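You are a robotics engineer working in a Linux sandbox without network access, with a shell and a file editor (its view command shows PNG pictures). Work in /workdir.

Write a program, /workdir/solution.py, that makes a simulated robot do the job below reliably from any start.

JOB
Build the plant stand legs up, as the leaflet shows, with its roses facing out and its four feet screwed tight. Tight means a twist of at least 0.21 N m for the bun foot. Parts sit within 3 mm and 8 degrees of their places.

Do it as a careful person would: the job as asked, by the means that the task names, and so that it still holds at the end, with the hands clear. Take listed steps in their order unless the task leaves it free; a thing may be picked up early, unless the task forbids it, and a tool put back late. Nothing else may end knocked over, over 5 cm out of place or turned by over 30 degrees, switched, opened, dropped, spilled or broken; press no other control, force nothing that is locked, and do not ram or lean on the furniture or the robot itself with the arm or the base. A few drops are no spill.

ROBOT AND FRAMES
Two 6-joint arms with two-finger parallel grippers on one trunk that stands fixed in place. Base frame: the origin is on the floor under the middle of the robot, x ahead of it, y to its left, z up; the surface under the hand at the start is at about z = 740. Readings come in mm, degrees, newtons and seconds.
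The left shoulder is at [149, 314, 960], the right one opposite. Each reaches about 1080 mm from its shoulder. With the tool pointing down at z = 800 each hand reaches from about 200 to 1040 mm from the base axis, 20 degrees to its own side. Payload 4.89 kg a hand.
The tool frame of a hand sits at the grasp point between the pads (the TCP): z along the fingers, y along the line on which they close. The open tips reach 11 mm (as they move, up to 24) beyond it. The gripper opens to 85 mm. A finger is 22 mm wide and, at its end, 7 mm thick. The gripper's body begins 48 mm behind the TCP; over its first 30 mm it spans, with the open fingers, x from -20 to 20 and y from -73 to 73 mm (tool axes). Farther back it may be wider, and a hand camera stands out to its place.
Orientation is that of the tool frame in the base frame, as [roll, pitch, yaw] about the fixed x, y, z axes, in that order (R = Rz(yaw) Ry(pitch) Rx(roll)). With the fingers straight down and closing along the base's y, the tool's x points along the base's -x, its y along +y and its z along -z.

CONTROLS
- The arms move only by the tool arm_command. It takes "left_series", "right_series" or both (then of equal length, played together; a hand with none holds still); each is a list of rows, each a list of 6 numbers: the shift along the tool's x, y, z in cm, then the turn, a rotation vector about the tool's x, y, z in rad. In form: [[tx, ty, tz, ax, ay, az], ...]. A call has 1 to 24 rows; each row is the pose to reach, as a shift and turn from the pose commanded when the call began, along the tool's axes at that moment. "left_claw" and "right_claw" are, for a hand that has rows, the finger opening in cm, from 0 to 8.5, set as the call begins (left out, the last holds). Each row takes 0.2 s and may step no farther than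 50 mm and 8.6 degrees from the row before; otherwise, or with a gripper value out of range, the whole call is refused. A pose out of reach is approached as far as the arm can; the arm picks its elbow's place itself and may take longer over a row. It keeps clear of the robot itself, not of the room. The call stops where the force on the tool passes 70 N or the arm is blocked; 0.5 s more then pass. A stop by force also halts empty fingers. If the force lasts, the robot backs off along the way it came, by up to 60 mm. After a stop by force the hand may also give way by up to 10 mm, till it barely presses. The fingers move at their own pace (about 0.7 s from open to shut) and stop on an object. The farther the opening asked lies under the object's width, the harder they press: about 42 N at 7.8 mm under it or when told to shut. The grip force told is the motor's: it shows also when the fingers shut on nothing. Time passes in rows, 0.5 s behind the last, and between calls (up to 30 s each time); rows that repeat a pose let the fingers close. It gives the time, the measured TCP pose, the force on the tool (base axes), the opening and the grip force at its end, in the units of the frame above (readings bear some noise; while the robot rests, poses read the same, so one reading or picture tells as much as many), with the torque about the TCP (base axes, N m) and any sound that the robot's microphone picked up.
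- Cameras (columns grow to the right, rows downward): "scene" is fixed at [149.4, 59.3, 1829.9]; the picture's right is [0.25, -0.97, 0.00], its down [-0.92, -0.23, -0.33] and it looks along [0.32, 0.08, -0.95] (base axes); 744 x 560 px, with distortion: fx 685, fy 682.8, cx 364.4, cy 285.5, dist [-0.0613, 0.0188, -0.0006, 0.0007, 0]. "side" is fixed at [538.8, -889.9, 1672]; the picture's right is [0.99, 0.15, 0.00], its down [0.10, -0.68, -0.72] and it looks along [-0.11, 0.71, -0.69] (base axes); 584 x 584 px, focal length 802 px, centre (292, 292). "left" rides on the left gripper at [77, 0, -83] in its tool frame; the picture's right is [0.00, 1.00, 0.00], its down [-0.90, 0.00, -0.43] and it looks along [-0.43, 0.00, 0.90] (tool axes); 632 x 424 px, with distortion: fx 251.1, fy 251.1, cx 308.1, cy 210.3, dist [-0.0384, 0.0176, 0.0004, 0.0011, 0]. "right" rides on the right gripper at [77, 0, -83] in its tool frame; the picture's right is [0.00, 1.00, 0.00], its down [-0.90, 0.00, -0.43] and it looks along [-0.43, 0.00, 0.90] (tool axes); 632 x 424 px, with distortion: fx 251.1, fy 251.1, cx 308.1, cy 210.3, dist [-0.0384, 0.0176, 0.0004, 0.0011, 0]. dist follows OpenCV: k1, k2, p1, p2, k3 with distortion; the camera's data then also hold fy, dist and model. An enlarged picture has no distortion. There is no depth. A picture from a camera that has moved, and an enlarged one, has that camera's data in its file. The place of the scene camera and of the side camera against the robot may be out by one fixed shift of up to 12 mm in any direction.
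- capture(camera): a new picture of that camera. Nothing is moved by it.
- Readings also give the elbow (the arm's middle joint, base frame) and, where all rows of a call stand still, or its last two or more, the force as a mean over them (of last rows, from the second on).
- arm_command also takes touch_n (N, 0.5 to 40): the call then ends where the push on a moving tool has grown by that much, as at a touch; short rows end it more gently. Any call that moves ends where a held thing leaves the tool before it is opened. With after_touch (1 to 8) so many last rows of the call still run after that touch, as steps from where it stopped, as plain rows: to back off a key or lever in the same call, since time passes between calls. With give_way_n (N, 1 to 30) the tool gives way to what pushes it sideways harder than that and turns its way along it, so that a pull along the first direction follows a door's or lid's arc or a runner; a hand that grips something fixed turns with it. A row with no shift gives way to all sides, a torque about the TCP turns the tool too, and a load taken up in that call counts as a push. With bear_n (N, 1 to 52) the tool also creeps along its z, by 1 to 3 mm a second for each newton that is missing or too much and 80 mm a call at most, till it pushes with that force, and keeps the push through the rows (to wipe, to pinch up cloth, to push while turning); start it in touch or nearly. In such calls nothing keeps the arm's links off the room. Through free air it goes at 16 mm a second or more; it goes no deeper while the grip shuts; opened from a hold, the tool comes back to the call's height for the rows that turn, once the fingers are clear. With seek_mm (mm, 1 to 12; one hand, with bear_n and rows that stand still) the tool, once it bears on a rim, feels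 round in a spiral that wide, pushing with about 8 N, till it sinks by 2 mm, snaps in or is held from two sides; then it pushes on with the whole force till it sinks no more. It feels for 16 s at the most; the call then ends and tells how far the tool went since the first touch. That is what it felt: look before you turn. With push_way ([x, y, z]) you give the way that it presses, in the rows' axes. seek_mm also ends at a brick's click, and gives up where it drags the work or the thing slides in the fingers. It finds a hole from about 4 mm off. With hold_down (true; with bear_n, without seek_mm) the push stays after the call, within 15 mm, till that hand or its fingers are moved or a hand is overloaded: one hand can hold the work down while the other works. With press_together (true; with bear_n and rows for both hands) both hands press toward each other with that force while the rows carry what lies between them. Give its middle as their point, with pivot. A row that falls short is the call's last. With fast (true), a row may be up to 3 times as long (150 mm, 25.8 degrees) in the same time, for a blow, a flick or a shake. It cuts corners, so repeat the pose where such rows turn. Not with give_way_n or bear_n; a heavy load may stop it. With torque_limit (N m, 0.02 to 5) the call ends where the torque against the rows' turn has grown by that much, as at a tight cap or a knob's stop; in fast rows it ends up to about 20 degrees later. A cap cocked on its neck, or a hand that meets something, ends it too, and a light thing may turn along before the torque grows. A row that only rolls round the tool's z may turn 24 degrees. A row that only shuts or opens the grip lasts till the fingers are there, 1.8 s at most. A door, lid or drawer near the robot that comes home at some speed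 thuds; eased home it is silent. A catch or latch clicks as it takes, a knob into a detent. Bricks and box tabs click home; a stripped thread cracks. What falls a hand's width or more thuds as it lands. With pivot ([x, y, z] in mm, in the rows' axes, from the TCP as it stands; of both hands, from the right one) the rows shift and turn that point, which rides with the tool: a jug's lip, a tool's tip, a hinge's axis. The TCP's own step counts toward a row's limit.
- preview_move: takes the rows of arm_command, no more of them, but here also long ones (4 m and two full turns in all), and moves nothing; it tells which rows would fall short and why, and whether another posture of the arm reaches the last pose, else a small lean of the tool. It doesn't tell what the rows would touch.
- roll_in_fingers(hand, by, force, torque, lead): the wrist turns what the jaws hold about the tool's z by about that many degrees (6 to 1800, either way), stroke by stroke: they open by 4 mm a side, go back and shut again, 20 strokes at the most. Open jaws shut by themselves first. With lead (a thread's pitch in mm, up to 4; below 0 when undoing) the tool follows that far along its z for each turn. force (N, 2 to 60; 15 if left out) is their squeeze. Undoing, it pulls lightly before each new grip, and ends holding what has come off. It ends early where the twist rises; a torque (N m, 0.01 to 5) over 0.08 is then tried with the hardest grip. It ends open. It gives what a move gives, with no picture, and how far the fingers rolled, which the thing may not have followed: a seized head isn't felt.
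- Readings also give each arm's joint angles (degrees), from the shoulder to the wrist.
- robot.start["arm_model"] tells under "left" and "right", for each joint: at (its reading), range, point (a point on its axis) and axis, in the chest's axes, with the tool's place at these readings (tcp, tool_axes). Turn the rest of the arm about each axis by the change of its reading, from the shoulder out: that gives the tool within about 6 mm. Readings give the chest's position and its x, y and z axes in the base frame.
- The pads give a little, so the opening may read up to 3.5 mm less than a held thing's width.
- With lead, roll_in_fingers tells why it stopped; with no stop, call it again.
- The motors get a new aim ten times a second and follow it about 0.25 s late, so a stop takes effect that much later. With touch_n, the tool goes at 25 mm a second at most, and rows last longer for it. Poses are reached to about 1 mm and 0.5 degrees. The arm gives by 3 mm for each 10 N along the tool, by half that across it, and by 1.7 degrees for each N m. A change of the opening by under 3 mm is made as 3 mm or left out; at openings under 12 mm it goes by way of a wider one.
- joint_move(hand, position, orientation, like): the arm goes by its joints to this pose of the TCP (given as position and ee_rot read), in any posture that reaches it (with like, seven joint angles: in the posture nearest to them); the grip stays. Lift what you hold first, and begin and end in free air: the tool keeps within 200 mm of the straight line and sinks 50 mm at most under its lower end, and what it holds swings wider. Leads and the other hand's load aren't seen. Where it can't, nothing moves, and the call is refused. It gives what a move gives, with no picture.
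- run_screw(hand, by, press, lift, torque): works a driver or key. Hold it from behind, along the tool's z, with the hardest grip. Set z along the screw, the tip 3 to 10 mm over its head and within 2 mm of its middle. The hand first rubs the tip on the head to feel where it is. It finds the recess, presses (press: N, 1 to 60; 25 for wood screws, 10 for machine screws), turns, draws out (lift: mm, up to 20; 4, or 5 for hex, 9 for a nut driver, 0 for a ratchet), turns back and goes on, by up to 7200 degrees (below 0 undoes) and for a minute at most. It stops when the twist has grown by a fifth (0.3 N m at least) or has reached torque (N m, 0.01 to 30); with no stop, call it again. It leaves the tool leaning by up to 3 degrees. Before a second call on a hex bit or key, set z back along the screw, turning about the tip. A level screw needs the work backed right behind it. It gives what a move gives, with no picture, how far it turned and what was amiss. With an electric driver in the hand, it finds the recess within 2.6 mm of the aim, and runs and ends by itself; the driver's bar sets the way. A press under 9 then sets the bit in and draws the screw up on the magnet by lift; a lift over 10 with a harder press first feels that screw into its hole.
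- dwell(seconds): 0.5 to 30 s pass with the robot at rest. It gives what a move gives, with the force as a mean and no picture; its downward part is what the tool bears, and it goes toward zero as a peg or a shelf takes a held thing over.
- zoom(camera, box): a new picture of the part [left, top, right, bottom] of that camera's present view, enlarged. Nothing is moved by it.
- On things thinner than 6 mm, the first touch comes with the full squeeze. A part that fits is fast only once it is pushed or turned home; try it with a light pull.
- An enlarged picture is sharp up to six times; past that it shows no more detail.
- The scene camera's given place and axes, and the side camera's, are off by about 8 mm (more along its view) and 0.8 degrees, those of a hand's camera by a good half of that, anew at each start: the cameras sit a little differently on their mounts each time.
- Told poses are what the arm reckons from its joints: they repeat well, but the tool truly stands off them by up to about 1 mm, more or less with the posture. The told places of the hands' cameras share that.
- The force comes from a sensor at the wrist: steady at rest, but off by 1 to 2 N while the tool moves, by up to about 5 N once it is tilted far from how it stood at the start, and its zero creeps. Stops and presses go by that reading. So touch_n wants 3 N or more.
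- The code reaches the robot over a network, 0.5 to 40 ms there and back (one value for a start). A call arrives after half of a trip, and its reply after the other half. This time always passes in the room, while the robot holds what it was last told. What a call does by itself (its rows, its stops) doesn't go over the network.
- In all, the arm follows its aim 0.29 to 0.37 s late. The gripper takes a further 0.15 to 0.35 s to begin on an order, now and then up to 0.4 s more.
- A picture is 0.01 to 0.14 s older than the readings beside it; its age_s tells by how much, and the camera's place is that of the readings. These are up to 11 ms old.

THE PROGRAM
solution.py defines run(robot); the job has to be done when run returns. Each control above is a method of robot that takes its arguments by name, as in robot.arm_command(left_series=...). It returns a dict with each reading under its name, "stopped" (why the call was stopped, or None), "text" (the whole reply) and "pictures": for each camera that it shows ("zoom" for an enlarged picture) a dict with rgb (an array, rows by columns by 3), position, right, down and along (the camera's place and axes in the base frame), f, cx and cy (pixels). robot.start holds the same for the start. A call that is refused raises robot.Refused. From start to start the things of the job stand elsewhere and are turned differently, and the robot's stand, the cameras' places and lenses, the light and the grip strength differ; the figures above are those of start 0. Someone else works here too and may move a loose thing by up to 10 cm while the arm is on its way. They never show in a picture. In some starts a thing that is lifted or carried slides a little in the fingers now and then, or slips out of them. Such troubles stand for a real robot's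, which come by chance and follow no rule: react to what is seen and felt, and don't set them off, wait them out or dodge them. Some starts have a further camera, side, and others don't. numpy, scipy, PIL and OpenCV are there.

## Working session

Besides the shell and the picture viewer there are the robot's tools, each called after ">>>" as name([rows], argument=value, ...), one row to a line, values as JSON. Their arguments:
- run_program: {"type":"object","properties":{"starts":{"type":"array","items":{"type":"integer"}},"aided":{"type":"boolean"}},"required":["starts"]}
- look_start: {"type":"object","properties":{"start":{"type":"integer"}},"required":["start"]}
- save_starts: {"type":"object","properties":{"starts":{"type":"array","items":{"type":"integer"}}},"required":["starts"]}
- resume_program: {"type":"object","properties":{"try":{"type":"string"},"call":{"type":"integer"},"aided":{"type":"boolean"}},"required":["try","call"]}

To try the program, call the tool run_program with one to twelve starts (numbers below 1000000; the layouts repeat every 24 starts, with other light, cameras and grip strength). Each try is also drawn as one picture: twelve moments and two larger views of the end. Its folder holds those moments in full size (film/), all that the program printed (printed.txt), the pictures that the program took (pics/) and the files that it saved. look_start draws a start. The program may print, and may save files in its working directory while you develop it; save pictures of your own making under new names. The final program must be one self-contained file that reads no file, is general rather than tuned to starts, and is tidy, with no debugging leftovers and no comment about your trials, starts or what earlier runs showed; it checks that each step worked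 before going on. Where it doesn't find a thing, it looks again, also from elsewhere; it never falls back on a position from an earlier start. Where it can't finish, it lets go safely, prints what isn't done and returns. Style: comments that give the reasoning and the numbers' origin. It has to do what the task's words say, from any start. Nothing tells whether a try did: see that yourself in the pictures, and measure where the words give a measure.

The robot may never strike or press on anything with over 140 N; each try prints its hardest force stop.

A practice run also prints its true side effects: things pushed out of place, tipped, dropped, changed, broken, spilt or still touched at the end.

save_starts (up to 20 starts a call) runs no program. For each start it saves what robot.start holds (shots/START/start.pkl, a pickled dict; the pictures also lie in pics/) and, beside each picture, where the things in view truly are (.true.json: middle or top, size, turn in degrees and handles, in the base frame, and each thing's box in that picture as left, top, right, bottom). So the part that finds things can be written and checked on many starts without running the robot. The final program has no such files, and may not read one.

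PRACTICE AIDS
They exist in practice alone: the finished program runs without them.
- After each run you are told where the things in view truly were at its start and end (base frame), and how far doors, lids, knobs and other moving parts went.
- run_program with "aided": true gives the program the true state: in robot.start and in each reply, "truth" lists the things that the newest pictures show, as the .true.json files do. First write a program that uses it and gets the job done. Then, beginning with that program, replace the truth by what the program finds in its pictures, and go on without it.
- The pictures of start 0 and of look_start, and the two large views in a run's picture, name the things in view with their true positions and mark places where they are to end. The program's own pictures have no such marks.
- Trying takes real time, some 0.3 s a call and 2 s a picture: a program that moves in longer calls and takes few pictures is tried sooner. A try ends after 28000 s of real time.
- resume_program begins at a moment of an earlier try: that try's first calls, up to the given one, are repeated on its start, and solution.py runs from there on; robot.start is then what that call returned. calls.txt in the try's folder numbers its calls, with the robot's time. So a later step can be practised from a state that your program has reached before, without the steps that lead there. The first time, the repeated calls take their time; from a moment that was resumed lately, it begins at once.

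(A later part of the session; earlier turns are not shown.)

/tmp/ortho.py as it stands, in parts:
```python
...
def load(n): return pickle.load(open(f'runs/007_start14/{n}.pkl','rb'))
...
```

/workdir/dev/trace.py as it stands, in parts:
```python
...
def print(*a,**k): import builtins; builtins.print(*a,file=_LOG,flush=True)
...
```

View /workdir/runs/038_start71/film.png

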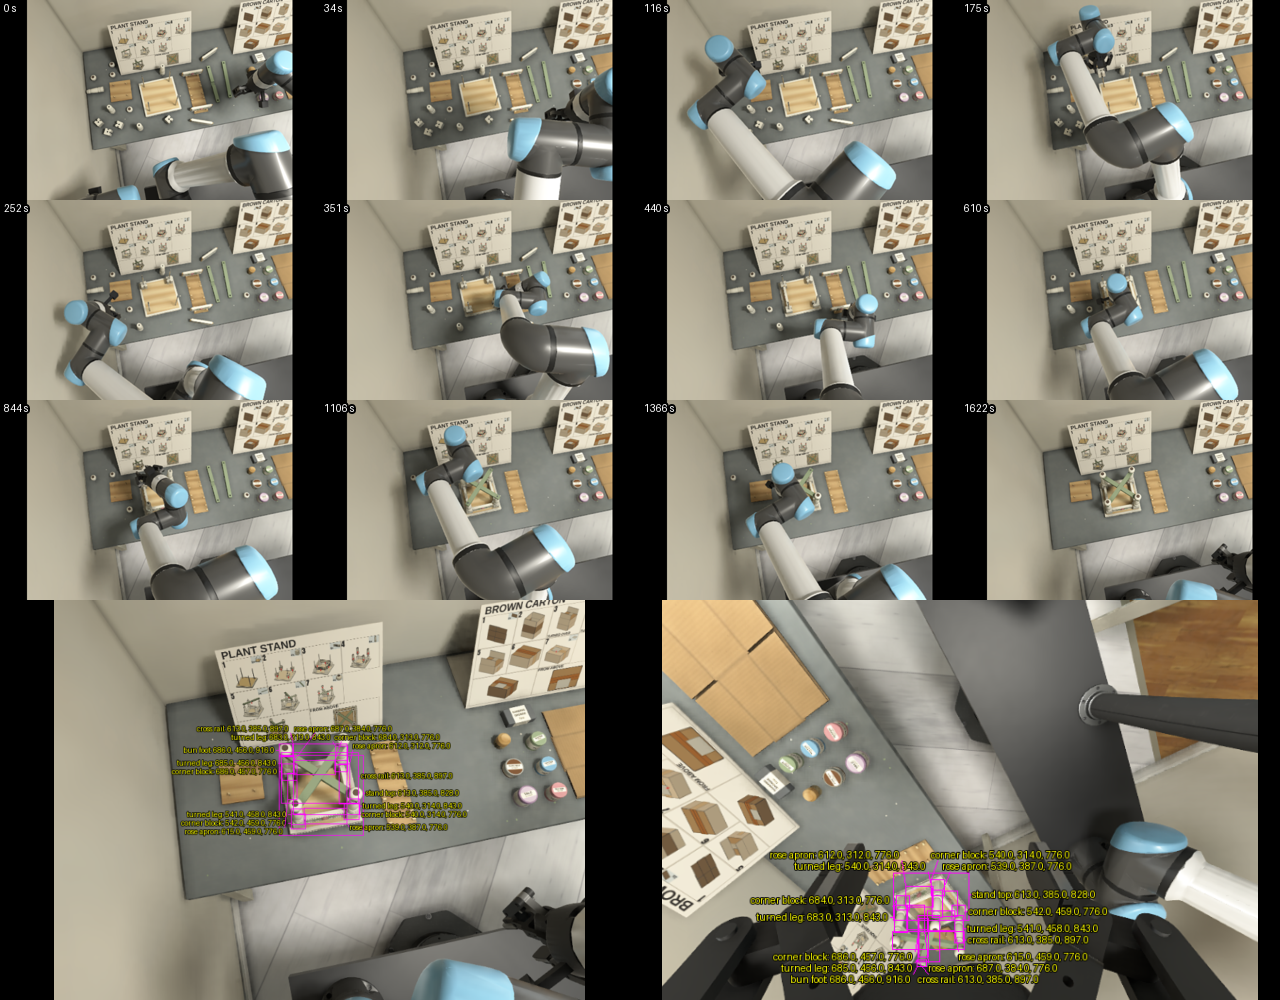

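```bash
cd /workdir && cat > dev/ends.py <<'E'
"""ends.py RUN: last film frames, cropped round the green cross"""
import sys,glob,numpy as np,cv2
from PIL import Image,ImageDraw
tiles=[]
for d in sorted(glob.glob(f'/workdir/runs/{sys.argv[1]}_start*'),key=lambda s:int(s.split('start')[-1])):
    im=Image.open(sorted(glob.glob(d+'/film/*.png'))[-1]).convert('RGB'); a=np.float32(im)
    g=np.uint8((a[...,1]-a[...,0]>6)&(a[...,1]-a[...,2]>22))
    s=cv2.blur(np.float32(g),(61,61)); y,x=np.unravel_index(s.argmax(),s.shape)
    m=g[max(y-60,0):y+60,max(x-60,0):x+60]; yy,xx=np.nonzero(m); y=int(yy.mean())+max(y-60,0); x=int(xx.mean())+max(x-60,0)
    t=im.crop((x-100,y-85,x+100,y+115)).resize((400,400),Image.LANCZOS); ImageDraw.Draw(t).text((4,4),d.split('/')[-1],fill=(255,0,0)); tiles.append(t)
W=Image.new('RGB',(1600,400*((len(tiles)+3)//4)))
for i,t in enumerate(tiles): W.paste(t,(400*(i%4),400*(i//4)))
W.save('/workdir/pics/m.png')
E
python3 dev/ends.py 038
```

```text
/workdir/dev/ends.py:9: RuntimeWarning: Mean of empty slice.
  m=g[max(y-60,0):y+60,max(x-60,0):x+60]; yy,xx=np.nonzero(m); y=int(yy.mean())+max(y-60,0); x=int(xx.mean())+max(x-60,0)
numpy/_core/_methods.py:144: RuntimeWarning: invalid value encountered in scalar divide
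  ret = ret.dtype.type(ret / rcount)
Traceback (most recent call last):
  File "/workdir/dev/ends.py", line 9, in <module>
    m=g[max(y-60,0):y+60,max(x-60,0):x+60]; yy,xx=np.nonzero(m); y=int(yy.mean())+max(y-60,0); x=int(xx.mean())+max(x-60,0)
                                                                   ~~~^^^^^^^^^^^
ValueError: cannot convert float NaN to integer
```

View /workdir/pics/m.png

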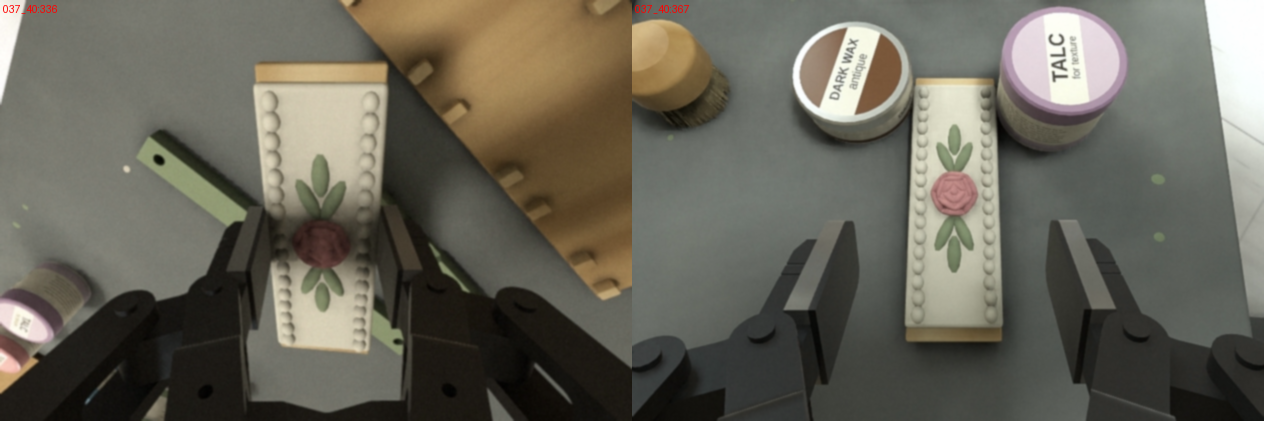

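```bash
cd /workdir && ls runs/038_start71/pics | head -6; ls runs/038_start71/pics | wc -l; cat runs/038_start71/pics/000_scene.json 2>/dev/null | head -c 600; python3 -c "
from PIL import Image;import glob
print([Image.open(sorted(glob.glob(d+'/film/*.png'))[-1]).size for d in glob.glob('runs/038_*')])"
```

```text
000_left.json
000_left.png
000_right.json
000_right.png
000_scene.json
000_scene.png
402
{"position": [265.5, 468.0, 1827.6], "right": [-0.2055, -0.9787, 0.0], "down": [-0.9315, 0.1956, -0.3065], "along": [0.3, -0.063, -0.9519], "f": 571.9, "cx": 364.4, "cy": 285.5, "fy": 570.1, "dist": [-0.0613, 0.0188, -0.0006, 0.0007, 0], "model": "radial", "age_s": 0.035}[(640, 400), (640, 400), (640, 400), (640, 400), (640, 400), (640, 400), (640, 400), (640, 400), (640, 400), (640, 400), (640, 400), (640, 400)]
```

```bash
cd /workdir && cat > dev/ends.py <<'E'
"""ends.py RUN x,y x,y ...: last film frames, cropped round the stand (true end x,y in start order)"""
import sys,glob,json,numpy as np
from PIL import Image,ImageDraw
tiles=[]
ds=sorted(glob.glob(f'/workdir/runs/{sys.argv[1]}_start*'),key=lambda s:int(s.split('start')[-1]))
for d,xy in zip(ds,sys.argv[2:]):
    im=Image.open(sorted(glob.glob(d+'/film/*.png'))[-1]).convert('RGB')
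    c=json.load(open(d+'/pics/000_scene.json')); w,h=Image.open(d+'/pics/000_scene.png').size
    p=np.array([*map(float,xy.split(',')),850.])-c['position']; z=p@c['along']
    s=400/h; x=(c['cx']+c['f']*(p@c['right'])/z)*s+(640-w*s)/2; y=(c['cy']+c['f']*(p@c['down'])/z)*s
    t=im.crop((int(x-90),int(y-90),int(x+90),int(y+90))).resize((400,400),Image.LANCZOS); ImageDraw.Draw(t).text((4,4),d.split('/')[-1],fill=(255,0,0)); tiles.append(t)
W=Image.new('RGB',(1600,400*((len(tiles)+3)//4)))
for i,t in enumerate(tiles): W.paste(t,(400*(i%4),400*(i//4)))
W.save('/workdir/pics/m.png')
E
python3 dev/ends.py 038 613,385 418,167 730,-411 703,-449 745,-486 751,234 702,241 720,363 743,-381 692,181 748,-468 700,-282
```

```text
(no output)
```

View /workdir/pics/m.png

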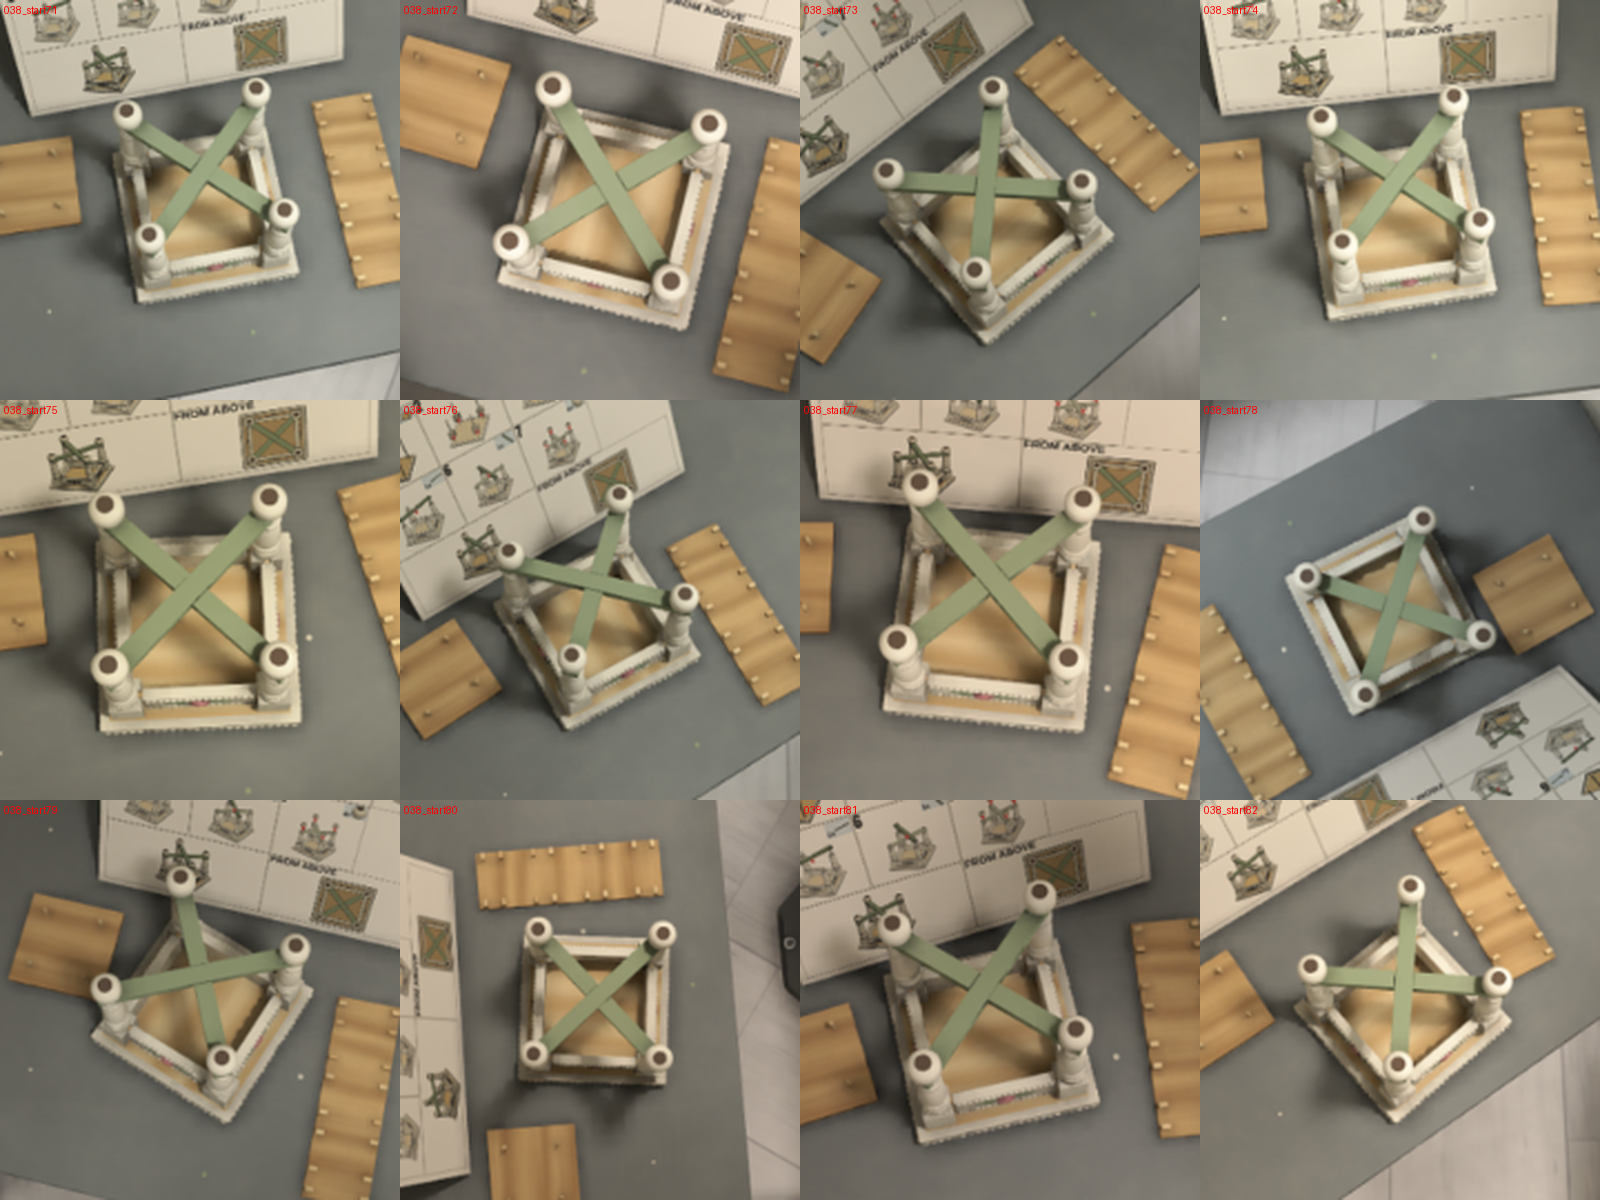

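>>> run_program(starts=[83,84,85,86,87,88,89,90,91,92,93,94])

```text
start 83: the program ran to its end; ended at 1658 s after 800 calls; force stops 0; side effects: none; picture: runs/039_start83/film.png
truly, at the start (base frame, mm): stand top middle [733.0, 226.0, 828.0], turned -92.0 degrees; corner block middle [532.0, 414.0, 760.0], turned 129.0 degrees; rose apron middle [551.0, 153.0, 760.0], turned 62.0 degrees; turned leg middle [735.0, 553.0, 787.0], turned 7.0 degrees; corner block middle [587.0, 274.0, 760.0], turned -101.0 degrees; rose apron middle [782.0, -218.0, 760.0], turned 68.0 degrees; turned leg middle [815.0, 561.0, 787.0], turned 55.0 degrees; corner block middle [579.0, 331.0, 760.0], turned -162.0 degrees; rose apron middle [754.0, 27.0, 766.0], turned -92.0 degrees; turned leg middle [689.0, 438.0, 787.0], turned -62.0 degrees; corner block middle [588.0, 411.0, 760.0], turned 167.0 degrees; rose apron middle [824.0, 24.0, 766.0], turned -92.0 degrees; turned leg middle [659.0, 367.0, 787.0], turned -115.0 degrees; cross rail middle [685.0, -79.0, 746.0], turned 2.0 degrees; cross rail middle [712.0, -126.0, 746.0], turned 0.0 degrees; bun foot middle [562.0, 514.0, 753.0], turned 134.0 degrees
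truly, at the end (base frame, mm): stand top middle [717.0, 231.0, 828.0], turned -87.0 degrees; corner block middle [640.0, 299.0, 776.0], turned -87.0 degrees; rose apron middle [720.0, 157.0, 776.0], turned 3.0 degrees; turned leg middle [648.0, 155.0, 843.0], turned 60.0 degrees; corner block middle [649.0, 155.0, 776.0], turned 3.0 degrees; rose apron middle [791.0, 236.0, 776.0], turned 93.0 degrees; turned leg middle [784.0, 308.0, 843.0], turned 95.0 degrees; corner block middle [785.0, 308.0, 776.0], turned -174.0 degrees; rose apron middle [642.0, 227.0, 776.0], turned -87.0 degrees; turned leg middle [641.0, 300.0, 843.0], turned -65.0 degrees; corner block middle [793.0, 163.0, 776.0], turned 93.0 degrees; rose apron middle [712.0, 305.0, 776.0], turned -177.0 degrees; turned leg middle [793.0, 164.0, 843.0], turned -93.0 degrees; cross rail middle [717.0, 231.0, 897.0], turned 138.0 degrees; cross rail middle [716.0, 232.0, 897.0], turned 48.0 degrees; bun foot middle [641.0, 299.0, 916.0], turned 65.0 degrees
the apron has slid in the fingers
the leg has slid in the fingers
the leg has not stayed where it was put
The stand is built and its feet are tight.

start 84: the program ran to its end; ended at 1519 s after 730 calls; force stops 0; side effects: none; picture: runs/039_start84/film.png
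truly, at the start (base frame, mm): stand top middle [735.0, 386.0, 828.0], turned -79.0 degrees; corner block middle [597.0, 619.0, 760.0], turned 72.0 degrees; rose apron middle [569.0, 417.0, 760.0], turned 108.0 degrees; turned leg middle [906.0, 628.0, 787.0], turned 78.0 degrees; corner block middle [539.0, 531.0, 760.0], turned 16.0 degrees; rose apron middle [698.0, 181.0, 766.0], turned -96.0 degrees; turned leg middle [661.0, 686.0, 787.0], turned -135.0 degrees; corner block middle [580.0, 271.0, 760.0], turned -168.0 degrees; rose apron middle [694.0, -32.0, 760.0], turned -11.0 degrees; turned leg middle [720.0, 690.0, 787.0], turned 152.0 degrees; corner block middle [815.0, 731.0, 760.0], turned 176.0 degrees; rose apron middle [837.0, 167.0, 766.0], turned -96.0 degrees; turned leg middle [669.0, 616.0, 787.0], turned -60.0 degrees; cross rail middle [726.0, 66.0, 746.0], turned 1.0 degrees; cross rail middle [776.0, 23.0, 746.0], turned 3.0 degrees; bun foot middle [530.0, 626.0, 753.0], turned 32.0 degrees
truly, at the end (base frame, mm): stand top middle [733.0, 387.0, 828.0], turned -79.0 degrees; corner block middle [790.0, 472.0, 776.0], turned -170.0 degrees; rose apron middle [718.0, 460.0, 776.0], turned -170.0 degrees; turned leg middle [648.0, 445.0, 843.0], turned 71.0 degrees; corner block middle [675.0, 303.0, 776.0], turned 6.0 degrees; rose apron middle [805.0, 401.0, 776.0], turned 101.0 degrees; turned leg middle [790.0, 472.0, 843.0], turned -154.0 degrees; corner block middle [648.0, 445.0, 776.0], turned -79.0 degrees; rose apron middle [746.0, 314.0, 776.0], turned 11.0 degrees; turned leg middle [675.0, 303.0, 843.0], turned 110.0 degrees; corner block middle [816.0, 329.0, 776.0], turned 101.0 degrees; rose apron middle [660.0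, 375.0, 776.0], turned -78.0 degrees; turned leg middle [817.0, 330.0, 843.0], turned -91.0 degrees; cross rail middle [732.0, 387.0, 897.0], turned -35.0 degrees; cross rail middle [732.0, 387.0, 897.0], turned 56.0 degrees; bun foot middle [817.0, 330.0, 917.0], turned 154.0 degrees
The stand is built and its feet are tight.

start 85: the program ran to its end; ended at 1423 s after 708 calls; force stops 0; side effects: none; picture: runs/039_start85/film.png
truly, at the start (base frame, mm): stand top middle [728.0, -469.0, 828.0], turned -140.0 degrees; corner block middle [747.0, -165.0, 760.0], turned 47.0 degrees; rose apron middle [485.0, -502.0, 766.0], turned -133.0 degrees; turned leg middle [1034.0, -322.0, 787.0], turned 57.0 degrees; corner block middle [825.0, -196.0, 760.0], turned -148.0 degrees; rose apron middle [537.0, -549.0, 766.0], turned -133.0 degrees; turned leg middle [670.0, -287.0, 787.0], turned -150.0 degrees; corner block middle [898.0, -202.0, 760.0], turned 34.0 degrees; rose apron middle [589.0, -597.0, 766.0], turned -133.0 degrees; turned leg middle [862.0, -399.0, 796.0], turned 72.0 degrees; corner block middle [540.0, -366.0, 760.0], turned 142.0 degrees; rose apron middle [640.0, -644.0, 766.0], turned -133.0 degrees; turned leg middle [775.0, -301.0, 787.0], turned -77.0 degrees; cross rail middle [498.0, -667.0, 746.0], turned 142.0 degrees; cross rail middle [404.0, -722.0, 746.0], turned -34.0 degrees; bun foot middle [849.0, -295.0, 753.0], turned -129.0 degrees
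truly, at the end (base frame, mm): stand top middle [727.0, -470.0, 828.0], turned -140.0 degrees; corner block middle [626.0, -462.0, 776.0], turned -49.0 degrees; rose apron middle [784.0, -423.0, 776.0], turned 130.0 degrees; turned leg middle [719.0, -571.0, 843.0], turned 28.0 degrees; corner block middle [736.0, -368.0, 776.0], turned -140.0 degrees; rose apron middle [680.0, -414.0, 776.0], turned -140.0 degrees; turned leg middle [830.0, -478.0, 843.0], turned -167.0 degrees; corner block middle [719.0, -572.0, 776.0], turned 41.0 degrees; rose apron middle [671.0, -518.0, 776.0], turned -50.0 degrees; turned leg middle [736.0, -369.0, 843.0], turned 77.0 degrees; corner block middle [829.0, -479.0, 776.0], turned 131.0 degrees; rose apron middle [776.0, -526.0, 776.0], turned 40.0 degrees; turned leg middle [626.0, -462.0, 843.0], turned -94.0 degrees; cross rail middle [728.0, -470.0, 897.0], turned 176.0 degrees; cross rail middle [727.0, -470.0, 897.0], turned 85.0 degrees; bun foot middle [735.0, -369.0, 916.0], turned -157.0 degrees
the leg has slipped out of the fingers
The stand is built and its feet are tight.

start 86: the program ran to its end; ended at 1539 s after 785 calls; force stops 0; side effects: none; picture: runs/039_start86/film.png
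truly, at the start (base frame, mm): stand top middle [764.0, 333.0, 828.0], turned -90.0 degrees; corner block middle [642.0, 478.0, 760.0], turned 35.0 degrees; rose apron middle [603.0, 141.0, 766.0], turned -92.0 degrees; turned leg middle [569.0, 621.0, 787.0], turned 79.0 degrees; corner block middle [561.0, 464.0, 760.0], turned -159.0 degrees; rose apron middle [673.0, 139.0, 766.0], turned -92.0 degrees; turned leg middle [591.0, 341.0, 787.0], turned -55.0 degrees; corner block middle [569.0, 259.0, 760.0], turned 133.0 degrees; rose apron middle [743.0, 137.0, 766.0], turned -92.0 degrees; turned leg middle [951.0, 696.0, 787.0], turned -53.0 degrees; corner block middle [720.0, 675.0, 760.0], turned 162.0 degrees; rose apron middle [813.0, 135.0, 766.0], turned -92.0 degrees; turned leg middle [875.0, 684.0, 787.0], turned -96.0 degrees; cross rail middle [747.0, 29.0, 746.0], turned -1.0 degrees; cross rail middle [646.0, -27.0, 746.0], turned 5.0 degrees; bun foot middle [627.0, 668.0, 753.0], turned 127.0 degrees
truly, at the end (base frame, mm): stand top middle [761.0, 336.0, 828.0], turned -91.0 degrees; corner block middle [688.0, 264.0, 776.0], turned -2.0 degrees; rose apron middle [760.0, 262.0, 776.0], turned 0.0 degrees; turned leg middle [832.0, 263.0, 843.0], turned 48.0 degrees; corner block middle [690.0, 409.0, 776.0], turned -92.0 degrees; rose apron middle [835.0, 335.0, 776.0], turned 90.0 degrees; turned leg middle [834.0, 408.0, 843.0], turned -45.0 degrees; corner block middle [833.0, 263.0, 776.0], turned 89.0 degrees; rose apron middle [762.0, 410.0, 776.0], turned 179.0 degrees; turned leg middle [691.0, 409.0, 843.0], turned -115.0 degrees; corner block middle [834.0, 407.0, 776.0], turned 178.0 degrees; rose apron middle [688.0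, 337.0, 776.0], turned -91.0 degrees; turned leg middle [688.0, 265.0, 843.0], turned -155.0 degrees; cross rail middle [761.0, 336.0, 897.0], turned 44.0 degrees; cross rail middle [762.0, 336.0, 897.0], turned -46.0 degrees; bun foot middle [690.0, 409.0, 916.0], turned 143.0 degrees
the apron has slid in the fingers
the cross rail has slipped out of the fingers
The stand is built and its feet are tight.

start 87: the program ran to its end; ended at 1605 s after 793 calls; force stops 0; side effects: none; picture: runs/039_start87/film.png
truly, at the start (base frame, mm): stand top middle [737.0, 198.0, 828.0], turned -96.0 degrees; corner block middle [648.0, 422.0, 760.0], turned -92.0 degrees; rose apron middle [704.0, -285.0, 760.0], turned -7.0 degrees; turned leg middle [666.0, 500.0, 787.0], turned 30.0 degrees; corner block middle [562.0, 229.0, 760.0], turned -120.0 degrees; rose apron middle [686.0, -4.0, 766.0], turned -93.0 degrees; turned leg middle [540.0, 388.0, 787.0], turned -149.0 degrees; corner block middle [588.0, 173.0, 760.0], turned 84.0 degrees; rose apron middle [756.0, -8.0, 766.0], turned -93.0 degrees; turned leg middle [750.0, 517.0, 787.0], turned -88.0 degrees; corner block middle [940.0, 448.0, 760.0], turned -54.0 degrees; rose apron middle [826.0, -12.0, 766.0], turned -93.0 degrees; turned leg middle [587.0, 311.0, 787.0], turned -149.0 degrees; cross rail middle [770.0, -129.0, 746.0], turned -176.0 degrees; cross rail middle [790.0, -183.0, 746.0], turned 5.0 degrees; bun foot middle [648.0, 345.0, 753.0], turned 119.0 degrees
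truly, at the end (base frame, mm): stand top middle [731.0, 200.0, 828.0], turned -98.0 degrees; corner block middle [650.0, 138.0, 776.0], turned -7.0 degrees; rose apron middle [721.0, 127.0, 776.0], turned -7.0 degrees; turned leg middle [812.0, 263.0, 843.0], turned -63.0 degrees; corner block middle [669.0, 281.0, 776.0], turned -99.0 degrees; rose apron middle [658.0, 209.0, 776.0], turned -98.0 degrees; turned leg middle [669.0, 282.0, 843.0], turned -162.0 degrees; corner block middle [793.0, 119.0, 776.0], turned 81.0 degrees; rose apron middle [805.0, 190.0, 776.0], turned 82.0 degrees; turned leg middle [649.0, 139.0, 843.0], turned -59.0 degrees; corner block middle [813.0, 263.0, 776.0], turned 175.0 degrees; rose apron middle [742.0, 273.0, 776.0], turned 173.0 degrees; turned leg middle [793.0, 120.0, 843.0], turned -162.0 degrees; cross rail middle [731.0, 201.0, 897.0], turned 127.0 degrees; cross rail middle [731.0, 200.0, 897.0], turned 37.0 degrees; bun foot middle [650.0, 138.0, 916.0], turned 109.0 degrees
The stand is built and its feet are tight.

start 88: the program ran to its end; ended at 1398 s after 701 calls; force stops 0; side effects: none; picture: runs/039_start88/film.png
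truly, at the start (base frame, mm): stand top middle [685.0, 279.0, 828.0], turned -88.0 degrees; corner block middle [532.0, 452.0, 760.0], turned -99.0 degrees; rose apron middle [619.0, 99.0, 766.0], turned -95.0 degrees; turned leg middle [686.0, 508.0, 787.0], turned -145.0 degrees; corner block middle [586.0, 449.0, 760.0], turned 164.0 degrees; rose apron middle [530.0, 166.0, 760.0], turned 104.0 degrees; turned leg middle [966.0, 549.0, 787.0], turned -86.0 degrees; corner block middle [544.0, 356.0, 760.0], turned 144.0 degrees; rose apron middle [759.0, 87.0, 766.0], turned -95.0 degrees; turned leg middle [830.0, 405.0, 787.0], turned 68.0 degrees; corner block middle [689.0, 432.0, 760.0], turned -67.0 degrees; rose apron middle [772.0, -146.0, 760.0], turned 25.0 degrees; turned leg middle [616.0, 578.0, 787.0], turned 52.0 degrees; cross rail middle [755.0, -12.0, 746.0], turned -7.0 degrees; cross rail middle [704.0, -76.0, 746.0], turned -1.0 degrees; bun foot middle [783.0, 607.0, 753.0], turned 121.0 degrees
truly, at the end (base frame, mm): stand top middle [686.0, 282.0, 828.0], turned -90.0 degrees; corner block middle [614.0, 354.0, 776.0], turned -90.0 degrees; rose apron middle [612.0, 283.0, 776.0], turned -90.0 degrees; turned leg middle [758.0, 210.0, 843.0], turned -175.0 degrees; corner block middle [758.0, 354.0, 776.0], turned -179.0 degrees; rose apron middle [686.0, 355.0, 776.0], turned 180.0 degrees; turned leg middle [758.0, 354.0, 843.0], turned -123.0 degrees; corner block middle [614.0, 211.0, 776.0], turned 1.0 degrees; rose apron middle [760.0, 282.0, 776.0], turned 90.0 degrees; turned leg middle [613.0, 354.0, 843.0], turned 60.0 degrees; corner block middle [758.0, 209.0, 776.0], turned 89.0 degrees; rose apron middle [685.0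, 209.0, 776.0], turned -1.0 degrees; turned leg middle [614.0, 210.0, 843.0], turned 19.0 degrees; cross rail middle [686.0, 282.0, 897.0], turned -45.0 degrees; cross rail middle [686.0, 282.0, 897.0], turned 45.0 degrees; bun foot middle [758.0, 354.0, 916.0], turned 152.0 degrees
The stand is built and its feet are tight.

start 89: the program ran to its end; ended at 1687 s after 788 calls; force stops 0; side effects: none; picture: runs/039_start89/film.png
truly, at the start (base frame, mm): stand top middle [767.0, 180.0, 828.0], turned -88.0 degrees; corner block middle [923.0, 521.0, 760.0], turned 32.0 degrees; rose apron middle [558.0, 104.0, 760.0], turned 127.0 degrees; turned leg middle [803.0, 354.0, 796.0], turned 33.0 degrees; corner block middle [556.0, 420.0, 760.0], turned 174.0 degrees; rose apron middle [808.0, -287.0, 760.0], turned 33.0 degrees; turned leg middle [636.0, 386.0, 787.0], turned 90.0 degrees; corner block middle [601.0, 319.0, 760.0], turned -60.0 degrees; rose apron middle [765.0, -21.0, 766.0], turned -88.0 degrees; turned leg middle [600.0, 485.0, 787.0], turned -154.0 degrees; corner block middle [834.0, 529.0, 760.0], turned -107.0 degrees; rose apron middle [835.0, -18.0, 766.0], turned -88.0 degrees; turned leg middle [627.0, 257.0, 787.0], turned 166.0 degrees; cross rail middle [748.0, -124.0, 746.0], turned 7.0 degrees; cross rail middle [766.0, -190.0, 746.0], turned -3.0 degrees; bun foot middle [686.0, 327.0, 753.0], turned 177.0 degrees
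truly, at the end (base frame, mm): stand top middle [771.0, 178.0, 828.0], turned -88.0 degrees; corner block middle [701.0, 103.0, 776.0], turned 4.0 degrees; rose apron middle [769.0, 252.0, 776.0], turned -178.0 degrees; turned leg middle [840.0, 252.0, 843.0], turned 27.0 degrees; corner block middle [845.0, 108.0, 776.0], turned 91.0 degrees; rose apron middle [697.0, 177.0, 776.0], turned -88.0 degrees; turned leg middle [701.0, 104.0, 843.0], turned 68.0 degrees; corner block middle [840.0, 253.0, 776.0], turned -178.0 degrees; rose apron middle [773.0, 104.0, 776.0], turned 2.0 degrees; turned leg middle [845.0, 109.0, 843.0], turned 133.0 degrees; corner block middle [696.0, 248.0, 776.0], turned -88.0 degrees; rose apron middle [845.0, 182.0, 776.0], turned 92.0 degrees; turned leg middle [696.0, 248.0, 843.0], turned 149.0 degrees; cross rail middle [771.0, 178.0, 897.0], turned -43.0 degrees; cross rail middle [770.0, 178.0, 897.0], turned 47.0 degrees; bun foot middle [845.0, 109.0, 916.0], turned 156.0 degrees
the corner block is no longer where it was
the leg has slid in the fingers
The stand is built and its feet are tight.

start 90: the program ran to its end; ended at 1514 s after 729 calls; force stops 0; side effects: none; picture: runs/039_start90/film.png
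truly, at the start (base frame, mm): stand top middle [706.0, 188.0, 828.0], turned -86.0 degrees; corner block middle [527.0, 111.0, 760.0], turned -54.0 degrees; rose apron middle [555.0, -1.0, 766.0], turned -98.0 degrees; turned leg middle [546.0, 455.0, 787.0], turned 45.0 degrees; corner block middle [609.0, 534.0, 760.0], turned -166.0 degrees; rose apron middle [625.0, -10.0, 766.0], turned -98.0 degrees; turned leg middle [721.0, 521.0, 754.0], turned 175.0 degrees; corner block middle [540.0, 288.0, 760.0], turned -127.0 degrees; rose apron middle [694.0, -19.0, 766.0], turned -98.0 degrees; turned leg middle [517.0, 218.0, 787.0], turned -177.0 degrees; corner block middle [557.0, 375.0, 760.0], turned 69.0 degrees; rose apron middle [764.0, -29.0, 766.0], turned -98.0 degrees; turned leg middle [753.0, 375.0, 796.0], turned 21.0 degrees; cross rail middle [666.0, -133.0, 746.0], turned 4.0 degrees; cross rail middle [674.0, -208.0, 746.0], turned -9.0 degrees; bun foot middle [628.0, 391.0, 753.0], turned 106.0 degrees
truly, at the end (base frame, mm): stand top middle [702.0, 194.0, 828.0], turned -85.0 degrees; corner block middle [637.0, 116.0, 776.0], turned 5.0 degrees; rose apron middle [708.0, 121.0, 776.0], turned 5.0 degrees; turned leg middle [637.0, 117.0, 843.0], turned 50.0 degrees; corner block middle [623.0, 260.0, 776.0], turned -85.0 degrees; rose apron middle [777.0, 203.0, 776.0], turned 95.0 degrees; turned leg middle [781.0, 130.0, 843.0], turned -112.0 degrees; corner block middle [768.0, 274.0, 776.0], turned -175.0 degrees; rose apron middle [696.0, 269.0, 776.0], turned -175.0 degrees; turned leg middle [624.0, 260.0, 843.0], turned -166.0 degrees; corner block middle [781.0, 130.0, 776.0], turned 95.0 degrees; rose apron middle [629.0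, 188.0, 776.0], turned -85.0 degrees; turned leg middle [768.0, 273.0, 843.0], turned 13.0 degrees; cross rail middle [702.0, 194.0, 897.0], turned -40.0 degrees; cross rail middle [703.0, 195.0, 897.0], turned 50.0 degrees; bun foot middle [781.0, 129.0, 916.0], turned 40.0 degrees
The stand is built and its feet are tight.

start 91: the program ran to its end; ended at 1544 s after 760 calls; force stops 0; side effects: none; picture: runs/039_start91/film.png
truly, at the start (base frame, mm): stand top middle [714.0, 195.0, 828.0], turned -84.0 degrees; corner block middle [761.0, 556.0, 760.0], turned 148.0 degrees; rose apron middle [554.0, -29.0, 766.0], turned -90.0 degrees; turned leg middle [571.0, 406.0, 787.0], turned 67.0 degrees; corner block middle [629.0, 391.0, 760.0], turned -154.0 degrees; rose apron middle [801.0, -257.0, 760.0], turned 21.0 degrees; turned leg middle [818.0, 357.0, 796.0], turned -89.0 degrees; corner block middle [927.0, 388.0, 760.0], turned -158.0 degrees; rose apron middle [694.0, -28.0, 766.0], turned -90.0 degrees; turned leg middle [785.0, 400.0, 796.0], turned 2.0 degrees; corner block middle [899.0, 446.0, 760.0], turned -69.0 degrees; rose apron middle [556.0, 108.0, 760.0], turned -100.0 degrees; turned leg middle [558.0, 296.0, 787.0], turned 1.0 degrees; cross rail middle [690.0, -118.0, 746.0], turned 1.0 degrees; cross rail middle [660.0, -177.0, 746.0], turned -4.0 degrees; bun foot middle [666.0, 509.0, 753.0], turned -94.0 degrees
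truly, at the end (base frame, mm): stand top middle [714.0, 196.0, 828.0], turned -84.0 degrees; corner block middle [778.0, 276.0, 776.0], turned -174.0 degrees; rose apron middle [788.0, 205.0, 776.0], turned 96.0 degrees; turned leg middle [634.0, 259.0, 843.0], turned 55.0 degrees; corner block middle [634.0, 261.0, 776.0], turned -84.0 degrees; rose apron middle [640.0, 189.0, 776.0], turned -84.0 degrees; turned leg middle [793.0, 133.0, 843.0], turned -113.0 degrees; corner block middle [794.0, 132.0, 776.0], turned 97.0 degrees; rose apron middle [707.0, 270.0, 776.0], turned -174.0 degrees; turned leg middle [651.0, 116.0, 843.0], turned -28.0 degrees; corner block middle [650.0, 117.0, 776.0], turned 6.0 degrees; rose apron middle [723.0, 123.0, 776.0], turned 6.0 degrees; turned leg middle [778.0, 276.0, 843.0], turned 8.0 degrees; cross rail middle [714.0, 196.0, 897.0], turned -39.0 degrees; cross rail middle [714.0, 196.0, 897.0], turned 51.0 degrees; bun foot middle [777.0, 276.0, 916.0], turned 166.0 degrees
the fingers shut to 14 mm on the bun foot
The stand is built and its feet are tight.

start 92: the program ran to its end; ended at 1405 s after 683 calls; force stops 0; side effects: none; picture: runs/039_start92/film.png
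truly, at the start (base frame, mm): stand top middle [672.0, 290.0, 828.0], turned -90.0 degrees; corner block middle [582.0, 468.0, 760.0], turned -99.0 degrees; rose apron middle [763.0, -160.0, 760.0], turned 17.0 degrees; turned leg middle [768.0, 596.0, 787.0], turned 61.0 degrees; corner block middle [518.0, 518.0, 760.0], turned 1.0 degrees; rose apron middle [637.0, 90.0, 766.0], turned -95.0 degrees; turned leg middle [534.0, 650.0, 787.0], turned -71.0 degrees; corner block middle [486.0, 151.0, 760.0], turned -82.0 degrees; rose apron middle [707.0, 84.0, 766.0], turned -95.0 degrees; turned leg middle [785.0, 507.0, 796.0], turned -64.0 degrees; corner block middle [470.0, 426.0, 760.0], turned 60.0 degrees; rose apron middle [777.0, 78.0, 766.0], turned -95.0 degrees; turned leg middle [633.0, 479.0, 787.0], turned 3.0 degrees; cross rail middle [645.0, -18.0, 746.0], turned 2.0 degrees; cross rail middle [702.0, -93.0, 746.0], turned 6.0 degrees; bun foot middle [545.0, 586.0, 753.0], turned -67.0 degrees
truly, at the end (base frame, mm): stand top middle [668.0, 290.0, 828.0], turned -90.0 degrees; corner block middle [742.0, 361.0, 776.0], turned 179.0 degrees; rose apron middle [668.0, 216.0, 776.0], turned 0.0 degrees; turned leg middle [596.0, 219.0, 843.0], turned -12.0 degrees; corner block middle [596.0, 218.0, 776.0], turned 0.0 degrees; rose apron middle [743.0, 289.0, 776.0], turned 90.0 degrees; turned leg middle [597.0, 362.0, 843.0], turned -133.0 degrees; corner block middle [740.0, 217.0, 776.0], turned 90.0 degrees; rose apron middle [594.0, 290.0, 776.0], turned -90.0 degrees; turned leg middle [741.0, 361.0, 843.0], turned -77.0 degrees; corner block middle [596.0, 362.0, 776.0], turned -90.0 degrees; rose apron middle [670.0, 363.0,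 776.0], turned 180.0 degrees; turned leg middle [740.0, 218.0, 843.0], turned -16.0 degrees; cross rail middle [669.0, 290.0, 897.0], turned 45.0 degrees; cross rail middle [669.0, 290.0, 897.0], turned -45.0 degrees; bun foot middle [741.0, 361.0, 916.0], turned -103.0 degrees
The stand is built and its feet are tight.

start 93: the program ran to its end; ended at 1673 s after 863 calls; force stops 0; side effects: none; picture: runs/039_start93/film.png
truly, at the start (base frame, mm): stand top middle [472.0, 240.0, 828.0], turned -90.0 degrees; corner block middle [391.0, 446.0, 760.0], turned -16.0 degrees; rose apron middle [305.0, 23.0, 760.0], turned 82.0 degrees; turned leg middle [604.0, 197.0, 787.0], turned -161.0 degrees; corner block middle [339.0, 272.0, 760.0], turned -177.0 degrees; rose apron middle [450.0, 22.0, 766.0], turned -81.0 degrees; turned leg middle [351.0, 381.0, 787.0], turned 117.0 degrees; corner block middle [286.0, 126.0, 760.0], turned -64.0 degrees; rose apron middle [520.0, 33.0, 766.0], turned -81.0 degrees; turned leg middle [299.0, 600.0, 787.0], turned 112.0 degrees; corner block middle [324.0, 526.0, 760.0], turned -124.0 degrees; rose apron middle [589.0, 44.0, 766.0], turned -81.0 degrees; turned leg middle [282.0, 243.0, 787.0], turned 153.0 degrees; cross rail middle [391.0, -76.0, 746.0], turned -2.0 degrees; cross rail middle [402.0, -158.0, 746.0], turned 5.0 degrees; bun foot middle [483.0, 566.0, 753.0], turned 83.0 degrees
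truly, at the end (base frame, mm): stand top middle [467.0, 240.0, 828.0], turned -91.0 degrees; corner block middle [395.0, 313.0, 776.0], turned -92.0 degrees; rose apron middle [467.0, 314.0, 776.0], turned 179.0 degrees; turned leg middle [540.0, 311.0, 843.0], turned -150.0 degrees; corner block middle [538.0, 166.0, 776.0], turned 89.0 degrees; rose apron middle [541.0, 239.0, 776.0], turned 90.0 degrees; turned leg middle [538.0, 167.0, 843.0], turned 86.0 degrees; corner block middle [394.0, 168.0, 776.0], turned -3.0 degrees; rose apron middle [393.0, 241.0, 776.0], turned -90.0 degrees; turned leg middle [396.0, 313.0, 843.0], turned 145.0 degrees; corner block middle [540.0, 311.0, 776.0], turned 180.0 degrees; rose apron middle [467.0, 165.0, 776.0], turned -1.0 degrees; turned leg middle [395.0, 169.0, 843.0], turned 153.0 degrees; cross rail middle [467.0, 240.0, 897.0], turned -46.0 degrees; cross rail middle [467.0, 240.0, 897.0], turned -136.0 degrees; bun foot middle [394.0, 169.0, 916.0], turned 74.0 degrees
the leg has slid in the fingers
the fingers shut to 14 mm on the bun foot
the stand is no longer where it was
the stand is no longer where it was
The stand is built and its feet are tight.

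start 94: the program ran to its end; ended at 1587 s after 727 calls; force stops 0; side effects: none; picture: runs/039_start94/film.png
truly, at the start (base frame, mm): stand top middle [722.0, 340.0, 828.0], turned -90.0 degrees; corner block middle [561.0, 711.0, 760.0], turned -58.0 degrees; rose apron middle [607.0, 112.0, 766.0], turned -77.0 degrees; turned leg middle [602.0, 656.0, 787.0], turned -84.0 degrees; corner block middle [556.0, 470.0, 760.0], turned -75.0 degrees; rose apron middle [675.0, 128.0, 766.0], turned -77.0 degrees; turned leg middle [897.0, 599.0, 787.0], turned -8.0 degrees; corner block middle [542.0, 538.0, 760.0], turned 18.0 degrees; rose apron middle [723.0, -93.0, 760.0], turned 35.0 degrees; turned leg middle [661.0, 627.0, 787.0], turned -125.0 degrees; corner block middle [559.0, 257.0, 760.0], turned 40.0 degrees; rose apron middle [811.0, 160.0, 766.0], turned -77.0 degrees; turned leg middle [857.0, 393.0, 787.0], turned 17.0 degrees; cross rail middle [639.0, 19.0, 746.0], turned 4.0 degrees; cross rail middle [712.0, -26.0, 746.0], turned 0.0 degrees; bun foot middle [567.0, 356.0, 753.0], turned -67.0 degrees
truly, at the end (base frame, mm): stand top middle [710.0, 358.0, 828.0], turned -95.0 degrees; corner block middle [776.0, 280.0, 776.0], turned 86.0 degrees; rose apron middle [784.0, 352.0, 776.0], turned 85.0 degrees; turned leg middle [643.0, 436.0, 843.0], turned -124.0 degrees; corner block middle [645.0, 436.0, 776.0], turned -94.0 degrees; rose apron middle [636.0, 365.0, 776.0], turned -95.0 degrees; turned leg middle [631.0, 292.0, 843.0], turned -36.0 degrees; corner block middle [632.0, 292.0, 776.0], turned -5.0 degrees; rose apron middle [703.0, 285.0, 776.0], turned -5.0 degrees; turned leg middle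 [787.0, 424.0, 843.0], turned -154.0 degrees; corner block middle [788.0, 424.0, 776.0], turned 175.0 degrees; rose apron middle [716.0, 432.0, 776.0], turned 175.0 degrees; turned leg middle [775.0, 280.0, 843.0], turned -5.0 degrees; cross rail middle [709.0, 358.0, 897.0], turned -140.0 degrees; cross rail middle [709.0, 358.0, 897.0], turned -50.0 degrees; bun foot middle [644.0, 436.0, 916.0], turned -69.0 degrees
The stand is built and its feet are tight.
```

```bash
cd /workdir; cp solution.py bak/solution_038_24of24.py; python3 dev/ends.py 039 717,231 733,387 727,-470 761,336 731,200 686,282 771,178 702,194 714,196 668,290 467,240 710,358; grep -c roll_in runs/039_start*/calls.txt | tr '\n' ' '
```

```text
runs/039_start83/calls.txt:8 runs/039_start84/calls.txt:8 runs/039_start85/calls.txt:8 runs/039_start86/calls.txt:8 runs/039_start87/calls.txt:8 runs/039_start88/calls.txt:8 runs/039_start89/calls.txt:9 runs/039_start90/calls.txt:8 runs/039_start91/calls.txt:8 runs/039_start92/calls.txt:8 runs/039_start93/calls.txt:8 runs/039_start94/calls.txt:8 
```

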